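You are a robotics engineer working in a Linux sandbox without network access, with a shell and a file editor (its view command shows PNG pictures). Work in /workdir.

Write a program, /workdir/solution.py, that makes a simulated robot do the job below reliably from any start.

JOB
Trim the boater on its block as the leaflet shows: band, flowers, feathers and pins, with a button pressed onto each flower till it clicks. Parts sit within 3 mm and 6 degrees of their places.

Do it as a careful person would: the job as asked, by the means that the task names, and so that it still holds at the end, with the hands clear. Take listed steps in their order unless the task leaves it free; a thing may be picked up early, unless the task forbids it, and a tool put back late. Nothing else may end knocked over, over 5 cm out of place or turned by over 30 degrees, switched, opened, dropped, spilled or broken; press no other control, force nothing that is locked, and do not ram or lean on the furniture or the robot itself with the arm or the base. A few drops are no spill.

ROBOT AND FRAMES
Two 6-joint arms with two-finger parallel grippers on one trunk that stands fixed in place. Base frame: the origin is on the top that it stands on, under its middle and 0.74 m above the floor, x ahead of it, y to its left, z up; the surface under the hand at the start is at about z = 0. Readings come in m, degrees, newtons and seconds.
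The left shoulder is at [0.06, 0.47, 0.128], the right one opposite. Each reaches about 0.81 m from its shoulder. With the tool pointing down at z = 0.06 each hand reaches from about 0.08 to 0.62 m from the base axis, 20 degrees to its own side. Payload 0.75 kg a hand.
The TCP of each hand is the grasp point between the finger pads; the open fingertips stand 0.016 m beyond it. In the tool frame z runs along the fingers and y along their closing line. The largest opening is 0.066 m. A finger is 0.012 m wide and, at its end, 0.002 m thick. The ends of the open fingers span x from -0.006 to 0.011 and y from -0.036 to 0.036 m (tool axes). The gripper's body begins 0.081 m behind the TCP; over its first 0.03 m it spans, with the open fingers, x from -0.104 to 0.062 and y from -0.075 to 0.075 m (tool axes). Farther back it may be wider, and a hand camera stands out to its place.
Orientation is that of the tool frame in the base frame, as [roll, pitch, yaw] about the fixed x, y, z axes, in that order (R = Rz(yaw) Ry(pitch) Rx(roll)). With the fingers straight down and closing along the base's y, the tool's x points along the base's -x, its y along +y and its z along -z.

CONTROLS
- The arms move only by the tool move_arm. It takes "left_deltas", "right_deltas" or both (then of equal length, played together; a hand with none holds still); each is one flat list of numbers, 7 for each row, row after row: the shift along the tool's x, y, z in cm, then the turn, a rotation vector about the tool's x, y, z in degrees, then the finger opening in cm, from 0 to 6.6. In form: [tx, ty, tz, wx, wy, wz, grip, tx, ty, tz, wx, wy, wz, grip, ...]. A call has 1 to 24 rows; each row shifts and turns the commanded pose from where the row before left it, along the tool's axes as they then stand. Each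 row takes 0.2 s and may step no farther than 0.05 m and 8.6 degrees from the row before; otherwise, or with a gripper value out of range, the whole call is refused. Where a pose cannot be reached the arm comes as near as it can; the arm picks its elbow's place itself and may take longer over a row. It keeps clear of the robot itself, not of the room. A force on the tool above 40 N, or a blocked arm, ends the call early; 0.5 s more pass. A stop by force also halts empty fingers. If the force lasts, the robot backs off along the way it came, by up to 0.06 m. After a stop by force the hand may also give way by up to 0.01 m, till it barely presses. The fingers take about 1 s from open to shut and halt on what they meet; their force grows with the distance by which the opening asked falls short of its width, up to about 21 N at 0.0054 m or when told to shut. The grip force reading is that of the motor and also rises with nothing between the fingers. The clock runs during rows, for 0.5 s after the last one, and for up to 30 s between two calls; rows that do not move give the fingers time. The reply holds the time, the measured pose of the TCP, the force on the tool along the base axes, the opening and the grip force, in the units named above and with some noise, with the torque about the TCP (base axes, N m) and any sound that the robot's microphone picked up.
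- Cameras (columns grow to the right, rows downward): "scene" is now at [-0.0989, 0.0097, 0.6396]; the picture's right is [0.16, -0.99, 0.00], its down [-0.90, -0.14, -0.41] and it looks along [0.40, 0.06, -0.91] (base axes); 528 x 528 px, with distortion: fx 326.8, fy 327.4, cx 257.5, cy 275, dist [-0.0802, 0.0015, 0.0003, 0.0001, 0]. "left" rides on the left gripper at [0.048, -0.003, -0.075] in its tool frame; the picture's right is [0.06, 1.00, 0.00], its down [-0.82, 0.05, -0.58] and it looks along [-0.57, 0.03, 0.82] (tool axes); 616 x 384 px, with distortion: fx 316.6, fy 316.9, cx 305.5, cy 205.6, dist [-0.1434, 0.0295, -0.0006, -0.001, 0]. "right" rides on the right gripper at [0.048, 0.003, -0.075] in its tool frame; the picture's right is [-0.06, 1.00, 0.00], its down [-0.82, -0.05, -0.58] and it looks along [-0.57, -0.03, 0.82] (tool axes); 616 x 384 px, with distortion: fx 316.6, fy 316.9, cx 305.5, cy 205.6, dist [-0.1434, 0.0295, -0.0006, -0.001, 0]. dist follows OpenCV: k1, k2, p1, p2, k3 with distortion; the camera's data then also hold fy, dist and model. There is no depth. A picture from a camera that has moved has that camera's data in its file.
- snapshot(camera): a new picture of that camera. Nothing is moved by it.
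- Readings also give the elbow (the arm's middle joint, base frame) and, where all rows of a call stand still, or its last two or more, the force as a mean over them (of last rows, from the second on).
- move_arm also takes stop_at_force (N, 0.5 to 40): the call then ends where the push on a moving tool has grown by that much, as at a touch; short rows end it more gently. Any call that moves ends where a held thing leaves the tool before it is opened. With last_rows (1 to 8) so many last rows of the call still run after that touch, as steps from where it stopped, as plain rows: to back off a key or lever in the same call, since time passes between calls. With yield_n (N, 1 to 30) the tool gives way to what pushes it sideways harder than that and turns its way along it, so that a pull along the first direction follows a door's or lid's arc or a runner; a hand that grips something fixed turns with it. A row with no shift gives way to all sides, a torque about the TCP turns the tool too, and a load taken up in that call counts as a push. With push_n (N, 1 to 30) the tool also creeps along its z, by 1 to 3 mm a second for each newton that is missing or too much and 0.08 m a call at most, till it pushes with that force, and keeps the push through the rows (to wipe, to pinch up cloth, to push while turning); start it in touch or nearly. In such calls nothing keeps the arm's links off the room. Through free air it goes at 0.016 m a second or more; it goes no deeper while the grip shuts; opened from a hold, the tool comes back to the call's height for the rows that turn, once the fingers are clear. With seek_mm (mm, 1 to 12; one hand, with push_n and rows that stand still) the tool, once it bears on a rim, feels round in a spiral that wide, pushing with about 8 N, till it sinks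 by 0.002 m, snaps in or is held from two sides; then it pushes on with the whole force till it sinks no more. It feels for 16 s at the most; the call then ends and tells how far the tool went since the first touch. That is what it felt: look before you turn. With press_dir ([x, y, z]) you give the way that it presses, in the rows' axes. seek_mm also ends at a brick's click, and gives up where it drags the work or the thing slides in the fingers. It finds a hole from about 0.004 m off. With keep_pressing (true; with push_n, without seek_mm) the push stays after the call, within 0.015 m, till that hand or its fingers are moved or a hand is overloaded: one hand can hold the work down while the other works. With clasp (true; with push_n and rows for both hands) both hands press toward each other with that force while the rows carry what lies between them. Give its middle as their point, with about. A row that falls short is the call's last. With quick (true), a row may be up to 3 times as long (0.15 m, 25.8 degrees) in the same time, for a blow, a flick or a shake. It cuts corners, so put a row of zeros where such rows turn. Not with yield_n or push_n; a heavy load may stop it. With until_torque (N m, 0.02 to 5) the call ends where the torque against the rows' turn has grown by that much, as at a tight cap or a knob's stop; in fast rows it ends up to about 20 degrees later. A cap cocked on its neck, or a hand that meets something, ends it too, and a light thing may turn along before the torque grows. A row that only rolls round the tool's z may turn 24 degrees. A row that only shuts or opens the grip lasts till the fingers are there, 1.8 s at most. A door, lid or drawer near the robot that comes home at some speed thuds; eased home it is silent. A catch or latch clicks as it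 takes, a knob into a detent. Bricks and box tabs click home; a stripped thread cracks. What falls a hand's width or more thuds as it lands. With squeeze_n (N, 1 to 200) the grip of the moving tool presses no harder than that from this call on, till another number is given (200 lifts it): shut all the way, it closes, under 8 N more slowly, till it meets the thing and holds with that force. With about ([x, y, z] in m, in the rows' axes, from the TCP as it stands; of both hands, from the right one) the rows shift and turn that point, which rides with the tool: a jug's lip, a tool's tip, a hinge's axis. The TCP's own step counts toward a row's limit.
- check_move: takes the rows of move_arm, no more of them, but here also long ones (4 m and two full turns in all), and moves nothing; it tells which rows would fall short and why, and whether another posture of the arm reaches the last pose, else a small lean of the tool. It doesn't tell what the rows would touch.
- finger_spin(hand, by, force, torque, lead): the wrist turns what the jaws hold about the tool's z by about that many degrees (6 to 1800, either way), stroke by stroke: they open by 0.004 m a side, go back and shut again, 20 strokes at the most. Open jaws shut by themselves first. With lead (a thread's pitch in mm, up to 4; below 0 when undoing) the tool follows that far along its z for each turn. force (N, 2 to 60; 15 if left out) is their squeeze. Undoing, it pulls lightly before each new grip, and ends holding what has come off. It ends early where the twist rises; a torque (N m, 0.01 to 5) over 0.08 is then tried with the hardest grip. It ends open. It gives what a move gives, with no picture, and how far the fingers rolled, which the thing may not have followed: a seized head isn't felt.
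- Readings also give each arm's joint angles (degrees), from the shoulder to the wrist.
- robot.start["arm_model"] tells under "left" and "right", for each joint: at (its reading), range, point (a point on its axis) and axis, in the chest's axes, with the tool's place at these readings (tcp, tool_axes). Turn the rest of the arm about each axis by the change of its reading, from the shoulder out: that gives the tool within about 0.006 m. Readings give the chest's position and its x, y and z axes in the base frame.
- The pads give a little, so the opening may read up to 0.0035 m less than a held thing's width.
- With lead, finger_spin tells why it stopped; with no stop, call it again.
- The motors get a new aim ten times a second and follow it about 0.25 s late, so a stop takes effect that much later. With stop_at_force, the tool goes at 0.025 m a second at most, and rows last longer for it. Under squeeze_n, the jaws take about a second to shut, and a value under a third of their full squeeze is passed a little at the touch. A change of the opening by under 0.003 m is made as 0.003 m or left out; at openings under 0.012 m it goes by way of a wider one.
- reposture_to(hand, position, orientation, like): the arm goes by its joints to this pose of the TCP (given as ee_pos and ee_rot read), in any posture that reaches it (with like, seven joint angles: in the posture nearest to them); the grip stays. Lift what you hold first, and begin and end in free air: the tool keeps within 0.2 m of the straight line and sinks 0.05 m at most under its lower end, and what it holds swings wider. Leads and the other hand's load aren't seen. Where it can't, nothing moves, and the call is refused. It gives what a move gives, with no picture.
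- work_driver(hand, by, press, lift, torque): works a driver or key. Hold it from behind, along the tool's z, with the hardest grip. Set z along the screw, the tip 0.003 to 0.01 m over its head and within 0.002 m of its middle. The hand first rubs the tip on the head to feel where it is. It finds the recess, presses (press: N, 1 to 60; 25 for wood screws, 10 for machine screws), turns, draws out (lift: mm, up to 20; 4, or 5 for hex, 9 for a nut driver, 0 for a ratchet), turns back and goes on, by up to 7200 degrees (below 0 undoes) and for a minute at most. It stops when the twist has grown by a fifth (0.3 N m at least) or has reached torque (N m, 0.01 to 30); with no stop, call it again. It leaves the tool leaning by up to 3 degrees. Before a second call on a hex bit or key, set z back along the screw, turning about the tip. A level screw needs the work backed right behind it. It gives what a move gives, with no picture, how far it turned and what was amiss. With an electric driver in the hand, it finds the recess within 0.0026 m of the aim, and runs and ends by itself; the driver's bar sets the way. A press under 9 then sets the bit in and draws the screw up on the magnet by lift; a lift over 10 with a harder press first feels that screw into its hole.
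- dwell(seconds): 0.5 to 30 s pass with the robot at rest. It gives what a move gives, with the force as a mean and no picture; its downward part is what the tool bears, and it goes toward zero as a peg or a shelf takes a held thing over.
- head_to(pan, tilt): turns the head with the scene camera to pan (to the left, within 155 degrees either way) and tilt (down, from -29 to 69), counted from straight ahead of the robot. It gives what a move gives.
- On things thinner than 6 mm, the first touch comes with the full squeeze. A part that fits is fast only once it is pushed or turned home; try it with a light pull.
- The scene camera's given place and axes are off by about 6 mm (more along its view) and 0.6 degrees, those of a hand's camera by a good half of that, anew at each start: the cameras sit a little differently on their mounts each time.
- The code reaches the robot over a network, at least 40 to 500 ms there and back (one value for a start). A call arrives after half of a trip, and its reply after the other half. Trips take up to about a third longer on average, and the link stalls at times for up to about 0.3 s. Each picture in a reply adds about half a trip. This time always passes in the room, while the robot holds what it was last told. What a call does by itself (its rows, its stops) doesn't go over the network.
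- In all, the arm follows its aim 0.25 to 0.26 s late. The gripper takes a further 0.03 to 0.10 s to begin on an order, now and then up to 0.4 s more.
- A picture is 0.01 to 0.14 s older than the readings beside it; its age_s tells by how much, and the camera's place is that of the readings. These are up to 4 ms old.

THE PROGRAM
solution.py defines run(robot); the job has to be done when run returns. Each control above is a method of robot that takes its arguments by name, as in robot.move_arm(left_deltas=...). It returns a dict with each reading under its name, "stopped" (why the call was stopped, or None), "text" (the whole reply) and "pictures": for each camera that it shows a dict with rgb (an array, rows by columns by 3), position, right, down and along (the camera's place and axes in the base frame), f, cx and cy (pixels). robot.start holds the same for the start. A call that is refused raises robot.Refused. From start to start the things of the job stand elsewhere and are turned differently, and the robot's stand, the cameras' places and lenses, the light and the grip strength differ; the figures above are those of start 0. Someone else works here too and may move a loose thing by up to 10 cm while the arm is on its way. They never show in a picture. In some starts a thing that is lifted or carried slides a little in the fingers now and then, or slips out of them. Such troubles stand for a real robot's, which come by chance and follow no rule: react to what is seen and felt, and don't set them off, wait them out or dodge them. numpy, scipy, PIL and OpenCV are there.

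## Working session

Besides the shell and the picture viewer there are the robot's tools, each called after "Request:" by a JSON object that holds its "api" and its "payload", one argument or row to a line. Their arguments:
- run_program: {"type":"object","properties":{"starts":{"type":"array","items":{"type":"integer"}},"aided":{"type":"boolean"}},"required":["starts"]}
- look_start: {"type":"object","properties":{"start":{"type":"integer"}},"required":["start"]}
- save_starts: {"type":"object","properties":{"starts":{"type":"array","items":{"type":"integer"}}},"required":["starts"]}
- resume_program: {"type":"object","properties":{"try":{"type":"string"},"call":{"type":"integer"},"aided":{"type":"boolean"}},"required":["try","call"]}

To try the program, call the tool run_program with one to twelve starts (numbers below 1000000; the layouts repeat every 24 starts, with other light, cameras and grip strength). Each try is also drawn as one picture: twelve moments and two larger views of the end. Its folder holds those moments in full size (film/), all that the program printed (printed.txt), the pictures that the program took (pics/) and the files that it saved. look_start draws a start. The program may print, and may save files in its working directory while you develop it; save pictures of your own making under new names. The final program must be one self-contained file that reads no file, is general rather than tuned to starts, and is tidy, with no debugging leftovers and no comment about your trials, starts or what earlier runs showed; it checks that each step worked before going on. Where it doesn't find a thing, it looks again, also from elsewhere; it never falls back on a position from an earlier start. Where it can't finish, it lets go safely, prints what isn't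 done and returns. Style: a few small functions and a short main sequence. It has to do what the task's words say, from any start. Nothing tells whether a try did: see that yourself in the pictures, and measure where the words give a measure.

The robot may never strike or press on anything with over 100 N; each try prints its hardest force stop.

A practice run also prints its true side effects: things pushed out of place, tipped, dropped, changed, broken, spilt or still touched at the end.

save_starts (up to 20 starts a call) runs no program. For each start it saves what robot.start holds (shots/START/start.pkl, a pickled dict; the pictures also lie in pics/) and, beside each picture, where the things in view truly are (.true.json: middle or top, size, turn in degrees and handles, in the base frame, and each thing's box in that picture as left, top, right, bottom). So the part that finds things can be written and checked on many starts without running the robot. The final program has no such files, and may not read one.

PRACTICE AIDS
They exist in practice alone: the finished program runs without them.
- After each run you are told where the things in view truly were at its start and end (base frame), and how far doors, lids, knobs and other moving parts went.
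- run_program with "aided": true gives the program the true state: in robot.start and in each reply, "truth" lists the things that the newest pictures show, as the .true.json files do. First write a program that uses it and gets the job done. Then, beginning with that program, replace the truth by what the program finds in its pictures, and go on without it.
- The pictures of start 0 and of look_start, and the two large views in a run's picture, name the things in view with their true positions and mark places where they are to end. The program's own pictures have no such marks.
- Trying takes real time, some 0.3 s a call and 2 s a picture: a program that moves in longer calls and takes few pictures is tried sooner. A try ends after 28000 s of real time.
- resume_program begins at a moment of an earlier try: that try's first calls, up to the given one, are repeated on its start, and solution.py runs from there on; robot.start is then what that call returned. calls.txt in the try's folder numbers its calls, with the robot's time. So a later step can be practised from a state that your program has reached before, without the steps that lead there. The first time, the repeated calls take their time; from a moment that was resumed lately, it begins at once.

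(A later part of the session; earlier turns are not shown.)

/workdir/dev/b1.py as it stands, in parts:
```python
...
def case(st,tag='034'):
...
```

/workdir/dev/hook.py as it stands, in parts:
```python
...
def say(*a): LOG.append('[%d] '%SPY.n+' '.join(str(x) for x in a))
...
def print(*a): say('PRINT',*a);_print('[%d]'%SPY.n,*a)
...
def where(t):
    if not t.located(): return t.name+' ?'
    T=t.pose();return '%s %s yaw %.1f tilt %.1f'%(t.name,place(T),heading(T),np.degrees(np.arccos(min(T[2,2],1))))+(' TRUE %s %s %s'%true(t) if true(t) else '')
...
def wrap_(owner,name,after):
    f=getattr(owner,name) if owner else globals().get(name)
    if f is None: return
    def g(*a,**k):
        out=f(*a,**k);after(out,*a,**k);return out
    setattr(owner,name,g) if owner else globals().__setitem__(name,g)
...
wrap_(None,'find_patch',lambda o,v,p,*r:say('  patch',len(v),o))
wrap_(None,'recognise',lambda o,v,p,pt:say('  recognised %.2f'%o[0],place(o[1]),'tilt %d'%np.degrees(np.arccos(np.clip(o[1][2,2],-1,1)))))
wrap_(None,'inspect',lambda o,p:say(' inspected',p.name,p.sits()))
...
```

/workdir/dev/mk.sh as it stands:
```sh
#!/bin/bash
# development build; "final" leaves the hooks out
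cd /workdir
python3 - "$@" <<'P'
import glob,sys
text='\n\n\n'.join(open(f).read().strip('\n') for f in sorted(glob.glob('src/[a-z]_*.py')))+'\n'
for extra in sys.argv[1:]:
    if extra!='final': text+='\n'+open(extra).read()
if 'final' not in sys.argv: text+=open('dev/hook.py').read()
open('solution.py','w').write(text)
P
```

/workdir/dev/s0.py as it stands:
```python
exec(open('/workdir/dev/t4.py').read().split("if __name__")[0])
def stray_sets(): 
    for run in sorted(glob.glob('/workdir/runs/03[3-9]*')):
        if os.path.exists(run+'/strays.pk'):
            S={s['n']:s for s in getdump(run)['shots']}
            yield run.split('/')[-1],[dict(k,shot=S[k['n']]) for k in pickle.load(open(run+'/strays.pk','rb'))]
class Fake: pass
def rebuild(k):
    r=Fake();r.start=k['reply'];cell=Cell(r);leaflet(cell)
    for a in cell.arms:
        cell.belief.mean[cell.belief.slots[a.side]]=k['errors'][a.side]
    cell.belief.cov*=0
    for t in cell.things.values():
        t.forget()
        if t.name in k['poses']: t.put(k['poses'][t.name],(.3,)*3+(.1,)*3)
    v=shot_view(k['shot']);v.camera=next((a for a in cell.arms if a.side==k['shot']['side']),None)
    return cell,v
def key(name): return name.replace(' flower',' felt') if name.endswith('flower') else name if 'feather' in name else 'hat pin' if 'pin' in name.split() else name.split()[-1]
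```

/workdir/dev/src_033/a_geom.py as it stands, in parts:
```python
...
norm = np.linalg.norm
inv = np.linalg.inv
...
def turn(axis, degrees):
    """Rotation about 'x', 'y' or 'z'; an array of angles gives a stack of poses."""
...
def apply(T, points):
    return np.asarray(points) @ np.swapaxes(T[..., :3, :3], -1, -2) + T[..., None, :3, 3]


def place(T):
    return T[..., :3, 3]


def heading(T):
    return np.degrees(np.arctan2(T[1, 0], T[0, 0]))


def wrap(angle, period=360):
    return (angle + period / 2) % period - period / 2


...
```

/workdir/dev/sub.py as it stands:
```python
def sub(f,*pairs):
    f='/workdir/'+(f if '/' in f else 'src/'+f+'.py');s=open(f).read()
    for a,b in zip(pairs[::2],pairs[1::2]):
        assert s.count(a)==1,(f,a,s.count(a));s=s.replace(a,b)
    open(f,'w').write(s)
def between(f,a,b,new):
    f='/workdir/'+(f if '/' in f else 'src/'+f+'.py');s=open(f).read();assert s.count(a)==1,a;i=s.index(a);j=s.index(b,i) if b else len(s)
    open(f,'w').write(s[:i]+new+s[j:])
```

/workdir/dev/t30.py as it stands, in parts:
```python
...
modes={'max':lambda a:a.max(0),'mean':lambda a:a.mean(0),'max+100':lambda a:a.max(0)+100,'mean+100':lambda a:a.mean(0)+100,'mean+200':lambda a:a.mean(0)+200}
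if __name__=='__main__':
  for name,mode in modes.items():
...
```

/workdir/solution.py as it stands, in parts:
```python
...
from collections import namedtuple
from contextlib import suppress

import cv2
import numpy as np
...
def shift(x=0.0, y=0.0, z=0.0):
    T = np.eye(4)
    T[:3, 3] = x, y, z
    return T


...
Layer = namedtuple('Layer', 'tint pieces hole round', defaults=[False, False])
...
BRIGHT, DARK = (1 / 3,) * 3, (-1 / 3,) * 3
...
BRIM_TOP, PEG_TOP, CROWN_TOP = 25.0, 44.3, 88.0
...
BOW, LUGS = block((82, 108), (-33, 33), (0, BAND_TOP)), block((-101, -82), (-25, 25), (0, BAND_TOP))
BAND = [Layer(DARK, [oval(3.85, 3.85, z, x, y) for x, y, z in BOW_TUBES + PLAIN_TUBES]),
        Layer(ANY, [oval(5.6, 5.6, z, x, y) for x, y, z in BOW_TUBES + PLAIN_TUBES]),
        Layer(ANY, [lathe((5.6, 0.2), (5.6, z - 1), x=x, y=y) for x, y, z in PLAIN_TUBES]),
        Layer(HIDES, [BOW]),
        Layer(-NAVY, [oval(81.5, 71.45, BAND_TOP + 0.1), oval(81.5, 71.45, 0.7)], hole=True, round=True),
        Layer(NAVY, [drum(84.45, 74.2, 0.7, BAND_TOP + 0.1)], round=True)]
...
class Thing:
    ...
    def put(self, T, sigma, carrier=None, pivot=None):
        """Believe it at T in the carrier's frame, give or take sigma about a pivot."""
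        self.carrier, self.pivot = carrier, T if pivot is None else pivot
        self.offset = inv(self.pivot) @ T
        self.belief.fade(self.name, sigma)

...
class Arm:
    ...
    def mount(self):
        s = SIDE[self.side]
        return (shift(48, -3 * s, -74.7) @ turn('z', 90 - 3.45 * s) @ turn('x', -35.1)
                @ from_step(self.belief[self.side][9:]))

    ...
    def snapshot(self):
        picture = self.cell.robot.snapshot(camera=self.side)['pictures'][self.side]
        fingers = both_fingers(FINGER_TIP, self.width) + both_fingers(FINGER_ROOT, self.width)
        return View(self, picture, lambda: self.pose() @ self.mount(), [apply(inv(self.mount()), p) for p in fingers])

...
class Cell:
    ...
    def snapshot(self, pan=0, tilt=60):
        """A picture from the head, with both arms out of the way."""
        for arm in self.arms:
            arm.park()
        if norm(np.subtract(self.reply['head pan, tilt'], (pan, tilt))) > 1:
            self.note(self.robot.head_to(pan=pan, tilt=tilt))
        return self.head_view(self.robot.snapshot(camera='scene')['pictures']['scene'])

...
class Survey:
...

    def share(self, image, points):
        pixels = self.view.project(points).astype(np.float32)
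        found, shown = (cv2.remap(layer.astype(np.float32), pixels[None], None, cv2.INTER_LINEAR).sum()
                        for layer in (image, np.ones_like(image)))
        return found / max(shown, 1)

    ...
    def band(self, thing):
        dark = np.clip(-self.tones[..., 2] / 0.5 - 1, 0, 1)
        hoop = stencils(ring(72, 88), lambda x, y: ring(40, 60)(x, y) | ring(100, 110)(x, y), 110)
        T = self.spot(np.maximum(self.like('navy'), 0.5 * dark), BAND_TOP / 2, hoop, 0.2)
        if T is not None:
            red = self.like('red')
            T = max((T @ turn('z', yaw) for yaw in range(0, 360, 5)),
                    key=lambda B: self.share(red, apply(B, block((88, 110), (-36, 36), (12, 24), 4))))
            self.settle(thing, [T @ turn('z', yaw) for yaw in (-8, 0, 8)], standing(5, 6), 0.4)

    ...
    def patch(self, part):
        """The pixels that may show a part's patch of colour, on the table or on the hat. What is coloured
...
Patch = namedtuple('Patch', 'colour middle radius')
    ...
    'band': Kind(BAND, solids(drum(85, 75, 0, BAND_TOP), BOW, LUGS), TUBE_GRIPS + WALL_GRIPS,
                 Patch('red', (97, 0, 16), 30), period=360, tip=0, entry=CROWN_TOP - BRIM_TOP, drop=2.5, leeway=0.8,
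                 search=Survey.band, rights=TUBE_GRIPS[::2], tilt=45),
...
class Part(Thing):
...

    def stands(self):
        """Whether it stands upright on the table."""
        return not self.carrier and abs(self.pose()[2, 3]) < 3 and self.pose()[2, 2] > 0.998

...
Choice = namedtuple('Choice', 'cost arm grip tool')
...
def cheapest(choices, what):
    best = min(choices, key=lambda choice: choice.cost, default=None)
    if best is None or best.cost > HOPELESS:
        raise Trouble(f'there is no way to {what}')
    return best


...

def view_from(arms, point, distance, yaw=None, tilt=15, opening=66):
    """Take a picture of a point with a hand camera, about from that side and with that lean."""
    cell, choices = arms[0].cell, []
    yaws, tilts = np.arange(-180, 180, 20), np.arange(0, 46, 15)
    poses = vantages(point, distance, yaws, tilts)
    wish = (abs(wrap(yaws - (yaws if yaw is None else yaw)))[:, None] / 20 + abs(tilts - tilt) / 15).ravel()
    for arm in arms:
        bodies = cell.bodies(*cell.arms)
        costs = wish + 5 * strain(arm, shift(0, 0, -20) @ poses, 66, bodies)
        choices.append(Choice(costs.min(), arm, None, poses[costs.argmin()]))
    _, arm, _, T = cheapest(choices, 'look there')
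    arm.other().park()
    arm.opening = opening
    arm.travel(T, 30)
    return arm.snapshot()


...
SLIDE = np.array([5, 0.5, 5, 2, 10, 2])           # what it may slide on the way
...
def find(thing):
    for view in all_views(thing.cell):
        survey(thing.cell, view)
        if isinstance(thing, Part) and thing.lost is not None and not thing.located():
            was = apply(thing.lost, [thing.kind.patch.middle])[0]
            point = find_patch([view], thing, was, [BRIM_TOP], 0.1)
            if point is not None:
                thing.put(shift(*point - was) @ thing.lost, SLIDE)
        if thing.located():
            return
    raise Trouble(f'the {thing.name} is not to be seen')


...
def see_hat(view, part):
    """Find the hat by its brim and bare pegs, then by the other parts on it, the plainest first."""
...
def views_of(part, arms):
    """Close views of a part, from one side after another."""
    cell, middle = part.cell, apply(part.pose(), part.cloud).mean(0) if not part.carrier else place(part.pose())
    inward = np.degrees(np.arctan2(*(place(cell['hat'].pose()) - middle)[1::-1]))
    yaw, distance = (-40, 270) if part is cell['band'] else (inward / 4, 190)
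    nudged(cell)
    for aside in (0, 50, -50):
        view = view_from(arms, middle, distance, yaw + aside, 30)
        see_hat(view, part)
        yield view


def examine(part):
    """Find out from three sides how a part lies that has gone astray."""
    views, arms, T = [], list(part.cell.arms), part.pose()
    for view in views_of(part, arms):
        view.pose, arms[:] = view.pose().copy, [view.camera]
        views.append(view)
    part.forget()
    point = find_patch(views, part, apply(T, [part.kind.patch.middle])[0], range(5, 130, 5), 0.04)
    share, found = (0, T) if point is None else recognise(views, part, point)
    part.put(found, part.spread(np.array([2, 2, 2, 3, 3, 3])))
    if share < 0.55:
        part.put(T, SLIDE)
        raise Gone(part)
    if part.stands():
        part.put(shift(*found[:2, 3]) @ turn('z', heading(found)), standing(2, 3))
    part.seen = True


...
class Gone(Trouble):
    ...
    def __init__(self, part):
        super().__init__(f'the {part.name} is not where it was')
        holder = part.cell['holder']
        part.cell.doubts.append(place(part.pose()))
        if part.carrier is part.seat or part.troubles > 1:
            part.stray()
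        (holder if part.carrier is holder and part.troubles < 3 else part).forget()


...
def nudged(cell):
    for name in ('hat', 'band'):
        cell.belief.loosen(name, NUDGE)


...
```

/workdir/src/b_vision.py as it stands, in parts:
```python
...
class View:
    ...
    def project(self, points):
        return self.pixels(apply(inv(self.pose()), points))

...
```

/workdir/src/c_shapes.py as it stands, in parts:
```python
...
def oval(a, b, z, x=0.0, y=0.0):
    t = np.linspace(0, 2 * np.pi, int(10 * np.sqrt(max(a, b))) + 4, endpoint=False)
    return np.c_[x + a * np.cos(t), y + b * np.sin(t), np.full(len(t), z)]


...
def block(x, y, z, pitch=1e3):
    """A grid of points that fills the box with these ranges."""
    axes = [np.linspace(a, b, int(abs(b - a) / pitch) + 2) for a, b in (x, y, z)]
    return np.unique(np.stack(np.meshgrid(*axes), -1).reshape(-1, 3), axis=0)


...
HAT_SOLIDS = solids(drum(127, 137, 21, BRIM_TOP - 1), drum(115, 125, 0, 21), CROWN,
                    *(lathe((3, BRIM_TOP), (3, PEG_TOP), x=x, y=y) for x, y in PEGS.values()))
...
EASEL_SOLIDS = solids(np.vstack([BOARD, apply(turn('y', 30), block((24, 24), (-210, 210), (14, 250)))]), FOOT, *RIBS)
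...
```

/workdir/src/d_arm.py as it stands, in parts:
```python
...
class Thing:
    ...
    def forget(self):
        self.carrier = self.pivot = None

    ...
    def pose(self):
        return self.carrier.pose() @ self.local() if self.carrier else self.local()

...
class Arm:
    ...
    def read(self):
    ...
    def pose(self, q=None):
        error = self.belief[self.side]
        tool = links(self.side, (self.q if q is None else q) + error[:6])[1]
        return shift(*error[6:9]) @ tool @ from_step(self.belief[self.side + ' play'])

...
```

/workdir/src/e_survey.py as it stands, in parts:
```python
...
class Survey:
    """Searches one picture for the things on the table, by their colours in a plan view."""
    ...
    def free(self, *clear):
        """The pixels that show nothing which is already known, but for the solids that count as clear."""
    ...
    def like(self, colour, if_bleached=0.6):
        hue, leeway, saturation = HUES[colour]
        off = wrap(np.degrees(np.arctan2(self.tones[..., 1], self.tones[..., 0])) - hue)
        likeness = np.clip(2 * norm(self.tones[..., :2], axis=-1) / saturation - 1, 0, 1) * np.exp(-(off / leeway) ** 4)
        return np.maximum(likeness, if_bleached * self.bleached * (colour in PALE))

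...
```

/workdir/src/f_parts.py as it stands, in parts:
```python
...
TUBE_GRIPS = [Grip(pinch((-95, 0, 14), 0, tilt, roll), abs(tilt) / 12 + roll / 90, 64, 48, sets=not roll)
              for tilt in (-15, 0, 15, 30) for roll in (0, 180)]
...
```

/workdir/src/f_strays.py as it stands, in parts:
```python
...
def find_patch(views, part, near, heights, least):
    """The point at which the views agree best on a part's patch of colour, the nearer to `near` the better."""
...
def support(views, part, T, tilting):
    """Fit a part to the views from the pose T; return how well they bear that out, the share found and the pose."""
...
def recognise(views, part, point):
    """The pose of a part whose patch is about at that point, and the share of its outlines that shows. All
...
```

```bash
cd /workdir && cat > dev/b2.py <<'E'
exec(open('/workdir/dev/b1.py').read())
WALL=np.vstack([oval(83,73,z)[::3] for z in (3,13,23)]);KNOT=block((90,104),(-28,28),(8,22),10)
def sift(views,part,near,tries=4,count=2000):
    rng=np.random.default_rng(part.troubles);images=[];spreads=10*0.8**np.arange(9)
    for view in views:
        s=Survey(part.cell,view);free=s.free(*HAT_SOLIDS,*EASEL_SOLIDS)[...,None]
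        dark=np.clip(-s.tones[...,2]/0.5-1,0,1)
        image=np.dstack([np.maximum(s.like('navy'),0.6*dark),s.like('red')])*free+0.25*(1-free)
        images.append([cv2.GaussianBlur(image,None,0.5+0.5*spread*view.focus[0]/norm(place(view.pose()-near))) for spread in spreads])
    for _ in range(tries):
        lean=rng.uniform(0,360,count)
        poses=turn('z',lean)@turn('y',rng.uniform(0,45,count))@turn('z',heading(near)-lean+rng.normal(0,25,count))
        poses[:,:3,3]=np.c_[near[:2,3]+rng.normal(0,40,(count,2)),rng.uniform(0,80,count)]
        for k,spread in enumerate(spreads):
            score=0
            for view,image in zip(views,images):
                at=lambda pts:cv2.remap(image[k],view.project(apply(poses,pts)).astype(np.float32),None,cv2.INTER_LINEAR,borderValue=(.25,.25)).mean(1)
                score=score+(at(WALL)[:,0]+0.3*at(KNOT)[:,1])/len(views)
            low=apply(poses,WALL)[...,2].min(1)
            score=score*(poses[:,2,2]>0.7)*(low>-3)*(low<40)
            best=poses[np.argsort(-score)[:count//10]]
            poses=np.repeat(best,10,0)@turn('x',rng.normal(0,spread/2,count))@turn('y',rng.normal(0,spread/2,count))@turn('z',rng.normal(0,spread,count))
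            poses[:,:3,3]+=rng.normal(0,spread/1.5,(count,3))
        yield score.max(),best[0]
if __name__=='__main__':
  for st in range(210,218):
    out,hat,tr,tool=case(st);c=np.array(tr['centre'])*1e3
    lost=tool@inv(TUBE_GRIPS[2].tool)
    print(st,'TRUE',c,tr['yaw'],tr['tilt'],'lost',place(lost),'%.0f'%heading(lost))
    hands=[o for o in out if o[1].camera];near=lost
    for name,sel in (('head',out[:1]),('both',out[:1]+hands[:1]),('all',out[:1]+hands[:3])):
        cell=sel[-1][0];views=[v for _,v in sel];p=cell['band'];t=time.time()
        R=list(sift(views,p,near));t=time.time()-t
        S=[support(views,p,T,6)+(sc,) for sc,T in R];p.forget()
        f=lambda T:'%s yaw %.0f tilt %.0f'%(apply(T,[(4.4,0,13)])[0]-c,wrap(heading(T)-tr['yaw']),np.degrees(np.arccos(T[2,2]))-tr['tilt'])
        b=max(S,key=lambda s:s[0])
        print('  ',name,' '.join('%.2f/%.2f'%(s[3],s[1]) for s in S),'->',f(b[2]),'%.1fs'%t)
        if name=='head': near=max(R,key=lambda r:r[0])[1]
E
python3 dev/b2.py
```

```text
210 TRUE [381.  35.  79.] -38.0 36 lost [351.9  55.1 113. ] -71
   head 0.59/0.59 0.60/0.72 0.60/0.69 0.60/0.72 -> [ 26.7  -0.4 -30.2] yaw -28 tilt -1 1.5s
   both 0.53/0.26 0.53/0.39 0.54/0.34 0.53/0.36 -> [ 41.3  -4.1 -34.3] yaw 24 tilt 0 3.3s
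   all 0.64/0.68 0.64/0.61 0.64/0.54 0.64/0.71 -> [-0.4 -4.   1.7] yaw -4 tilt 0 6.1s
211 TRUE [336. 146.  65.] -88.0 31 lost [334.5 145.1 117.2] -85
   head 0.84/0.73 0.84/0.74 0.84/0.75 0.84/0.74 -> [ 19.1   3.1 -16. ] yaw 6 tilt -1 1.6s
   both 0.80/0.81 0.79/0.82 0.79/0.80 0.80/0.81 -> [ 6.9 -1.2  0.9] yaw 4 tilt -1 3.2s
   all 0.80/0.88 0.79/0.88 0.79/0.89 0.80/0.89 -> [ 6.6 -1.2  0.8] yaw 1 tilt -0 6.3s
212 TRUE [309.  69.  82.] -38.0 31 lost [309.6  58.6 115. ] -46
   head 0.52/0.96 0.52/0.96 0.52/0.96 0.52/0.95 -> [-7.3 -4.1  1. ] yaw -1 tilt 0 1.6s
   both 0.59/0.98 0.60/0.98 0.59/0.98 0.59/0.98 -> [-6.5 -5.3 -0.7] yaw -1 tilt 0 3.2s
   all 0.56/0.99 0.57/0.99 0.57/0.99 0.57/0.99 -> [-6.2 -5.  -0.6] yaw -1 tilt 0 6.6s
213 TRUE [255.  74.  69.] -44.0 33 lost [251.8  77.  113.6] -40
   head 0.56/0.78 0.56/0.82 0.57/0.84 0.56/0.80 -> [ 13.1   0.3 -11.3] yaw 12 tilt 6 1.5s
   both 0.65/0.94 0.65/0.94 0.65/0.94 0.65/0.94 -> [ 5.1  1.  -0.7] yaw -0 tilt 0 3.4s
   all 0.72/0.94 0.72/0.94 0.72/0.94 0.72/0.94 -> [ 5.1  1.1 -0.8] yaw -0 tilt 0 6.7s
214 TRUE [238. -17.  83.] -57.0 33 lost [238.6 -12.9 111.8] -51
   head 0.39/0.94 0.40/0.96 0.40/0.96 0.40/0.96 -> [-3.2  0.1 -2.9] yaw 1 tilt -2 1.7s
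   both 0.58/0.97 0.58/0.97 0.57/0.97 0.58/0.97 -> [-5.7 -0.1 -0.2] yaw -1 tilt 0 3.4s
   all 0.71/0.96 0.71/0.96 0.70/0.96 0.71/0.96 -> [-5.5 -0.3 -0.4] yaw -1 tilt 0 6.5s
215 TRUE [254.  21.  81.] -23.0 31 lost [252.   22.5 113.9] -27
   head 0.53/0.96 0.53/0.95 0.53/0.97 0.53/0.98 -> [-7.6  3.3 -0.6] yaw -1 tilt 0 1.4s
   both 0.64/0.98 0.64/0.98 0.65/0.98 0.64/0.98 -> [-7.5  2.9 -0.5] yaw -1 tilt 0 2.7s
   all 0.69/0.98 0.70/0.98 0.69/0.98 0.70/0.98 -> [-7.2  2.7 -0.7] yaw -1 tilt 0 6.2s
216 TRUE [239.  -2.  79.] -71.0 34 lost [245.2   0.8 107.6] -71
   head 0.40/0.38 0.38/0.37 0.40/0.33 0.43/0.91 -> [ 6.9  3.8 -4.5] yaw -1 tilt -2 1.5s
   both 0.62/0.92 0.63/0.92 0.62/0.92 0.62/0.92 -> [ 4.1  2.3 -0.7] yaw 0 tilt 0 3.1s
   all 0.72/0.93 0.73/0.93 0.72/0.93 0.72/0.93 -> [ 3.9  2.4 -0.7] yaw 0 tilt 0 5.9s
217 TRUE [283. -72.  77.] -49.0 32 lost [273.8 -76.3 119.4] -52
   head 0.63/0.80 0.63/0.62 0.63/0.84 0.63/0.77 -> [ 43.5   2.3 -48.7] yaw 2 tilt -2 1.4s
   both 0.56/0.67 0.56/0.68 0.56/0.67 0.56/0.67 -> [ 5.7  5.1 -1.3] yaw 7 tilt -1 3.2s
   all 0.58/0.69 0.57/0.84 0.57/0.70 0.58/0.61 -> [ 3.4  5.6 -0.9] yaw 0 tilt -0 6.3s
```

```bash
cd /workdir && python3 - <<'E'
exec(open('dev/sub.py').read())
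sub('c_shapes',"BAND = [Layer(DARK","WALL, KNOT = np.vstack([oval(83, 73, z)[::3] for z in (3, 13, 23)]), block((90, 104), (-28, 28), (8, 22), 10)\nBAND = [Layer(DARK")
sub('f_parts',"Patch('red', (97, 0, 16), 30)","Patch('navy', (0, 0, 13), 85)")
sub('e_survey',"""        dark = np.clip(-self.tones[..., 2] / 0.5 - 1, 0, 1)
        hoop""","        hoop",
"np.maximum(self.like('navy'), 0.5 * dark)","self.ribbon()",
"""    def share(self, image, points):""","""    def ribbon(self):
        return np.maximum(self.like('navy'), 0.5 * np.clip(-self.tones[..., 2] / 0.5 - 1, 0, 1))

    def share(self, image, points):""")
open('src/f_strays.py','a').write('''


def sift_band(views, band, near, count=2000):
    """Likely poses of the band, each with its score: random poses that lean on something near where it
    was are sifted, ever more finely, for how much of the wall falls on navy and of the bow on red."""
    def colours(view, image, points):
        pixels = view.project(apply(poses, points)).astype(np.float32)
        return cv2.remap(image, pixels, None, cv2.INTER_LINEAR, borderValue=(0.25, 0.25)).mean(1)

    rng, images = np.random.default_rng(band.troubles), []
    for search in [Survey(band.cell, view) for view in views]:
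        free = search.free(*HAT_SOLIDS, *EASEL_SOLIDS)[..., None]
        images.append(np.where(free, np.dstack([search.ribbon(), search.like('red')]), 0.25))
    for _ in range(4):
        lean, tilt = rng.uniform(0, 360, count), rng.uniform(0, band.kind.tilt, count)
        poses = turn('z', lean) @ turn('y', tilt) @ turn('z', rng.normal(heading(near), 25, count) - lean)
        poses[:, :3, 3] = np.c_[rng.normal(near[:2, 3], 40, (count, 2)), rng.uniform(0, 80, count)]
        for spread in 10 * 0.8 ** np.arange(9):
            score = 0
            for view, image in zip(views, images):
                image = cv2.GaussianBlur(image, None, 0.5 + spread / 2 * view.focus[0] / norm(place(view.pose() - near)))
                score = score + colours(view, image, WALL)[:, 0] + 0.3 * colours(view, image, KNOT)[:, 1]
            score *= (poses[:, 2, 2] > 0.7) & (abs(apply(poses, WALL)[..., 2].min(1) - 18) < 21)
            best, steps = poses[np.argsort(-score)[:count // 10]], rng.normal(0, spread, (6, count))
            poses = np.repeat(best, 10, 0) @ turn('x', steps[3] / 2) @ turn('y', steps[4] / 2) @ turn('z', steps[5])
            poses[:, :3, 3] += steps[:3].T / 1.5
        yield score.max() / len(views), best[0]


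def trace(view, part):
    """Roughly where one view shows a part that has gone astray, or None."""
    if part.shape is BAND:
        score, T = max(sift_band([view], part, part.lost), key=itemgetter(0))
        return T if score > 0.33 else None
    point = find_patch([view], part, part.mark(part.lost), [BRIM_TOP], 0.1)
    return None if point is None else shift(*point - part.mark(part.lost)) @ part.lost


def identify(views, part, T):
    """How a part lies near T, by several views: the share of its outlines that shows, and its pose."""
    if part.shape is BAND:
        return max((support(views, part, guess, 6) for _, guess in sift_band(views, part, T)), key=itemgetter(0))[1:]
    point = find_patch(views, part, part.mark(T), range(5, 130, 5), 0.04)
    return (0, T) if point is None else recognise(views, part, point)
''')
sub('a_geom',"from contextlib import suppress\n","from contextlib import suppress\nfrom operator import itemgetter\n")
sub('f_parts',"    def stands(self):","""    def mark(self, T):
        \"\"\"Where its patch is if it has the pose T.\"\"\"
        return apply(T, [self.kind.patch.middle])[0]

    def stands(self):""")
sub('h_work',"""            was = apply(thing.lost, [thing.kind.patch.middle])[0]
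            point = find_patch([view], thing, was, [BRIM_TOP], 0.1)
            if point is not None:
                thing.put(shift(*point - was) @ thing.lost, SLIDE)
""","""            T = trace(view, thing)
            if T is not None:
                thing.put(T, SLIDE)
""",
"""    nudged(cell)
    for aside in (0, 50, -50):
        view = view_from(arms, middle, distance, yaw + aside, 30)
        see_hat(view, part)
""","""    nudged(cell)
    for aside in (0, 50, -50):
        view = view_from(arms, middle, distance, yaw + aside, 30, shunned=eyes)
        eyes.append(place(view.pose()))
        see_hat(view, part)
""",
"    yaw, distance = (-40, 270) if part is cell['band'] else (inward / 4, 190)\n","    (yaw, distance), eyes = (-40, 270) if part is cell['band'] else (inward / 4, 190), []\n",
"""    views, arms, T = [], list(part.cell.arms), part.pose()
""","""    views, arms, T = [part.cell.snapshot()] if part.shape is BAND else [], list(part.cell.arms), part.pose()
""",
"""    point = find_patch(views, part, apply(T, [part.kind.patch.middle])[0], range(5, 130, 5), 0.04)
    share, found = (0, T) if point is None else recognise(views, part, point)
""","""    share, found = identify(views, part, T)
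""",
"part.cell.doubts.append(place(part.pose()))","part.cell.doubts.append(part.mark(part.pose()))")
sub('g_plan',"tilt=15, opening=66):","tilt=15, opening=66, shunned=()):",
'''about from that side and with that lean."""''','''about from that side, with that lean and
    not from near the shunned places."""''',
"""        choices.append(Choice(costs.min(), arm, None, poses[costs.argmin()]))
    _, arm, _, T = cheapest(choices, 'look there')""","""        for eye in shunned:
            costs += 25 * np.exp(-(norm(place(poses @ arm.mount()) - eye, axis=1) / (0.35 * distance)) ** 2)
        choices.append(Choice(costs.min(), arm, None, poses[costs.argmin()]))
    _, arm, _, T = cheapest(choices, 'look there')""")
sub('dev/hook.py',"wrap_(None,'recognise',lambda o,v,p,pt:","wrap_(None,'trace',lambda o,v,p:say('  trace',o if o is None else place(o)))\nwrap_(None,'identify',lambda o,v,p,pt:")
E
dev/mk.sh dev/m4.py && python3 -c "import ast;ast.parse(open('solution.py').read())" && cat dev/lg.sh
```

```text
#!/bin/bash
# run from to [width]
awk -F'[][]' -v a=$2 -v b=$3 '$2>=a&&$2<=b' /workdir/runs/$1/log.txt | sed -E 's/ 0\.[0-4][0-9]\(0\.0\)/ ./g; s/ +/ /g; s/\[ /[/g; s/flower.s //' | cut -c1-${4:-190}
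```

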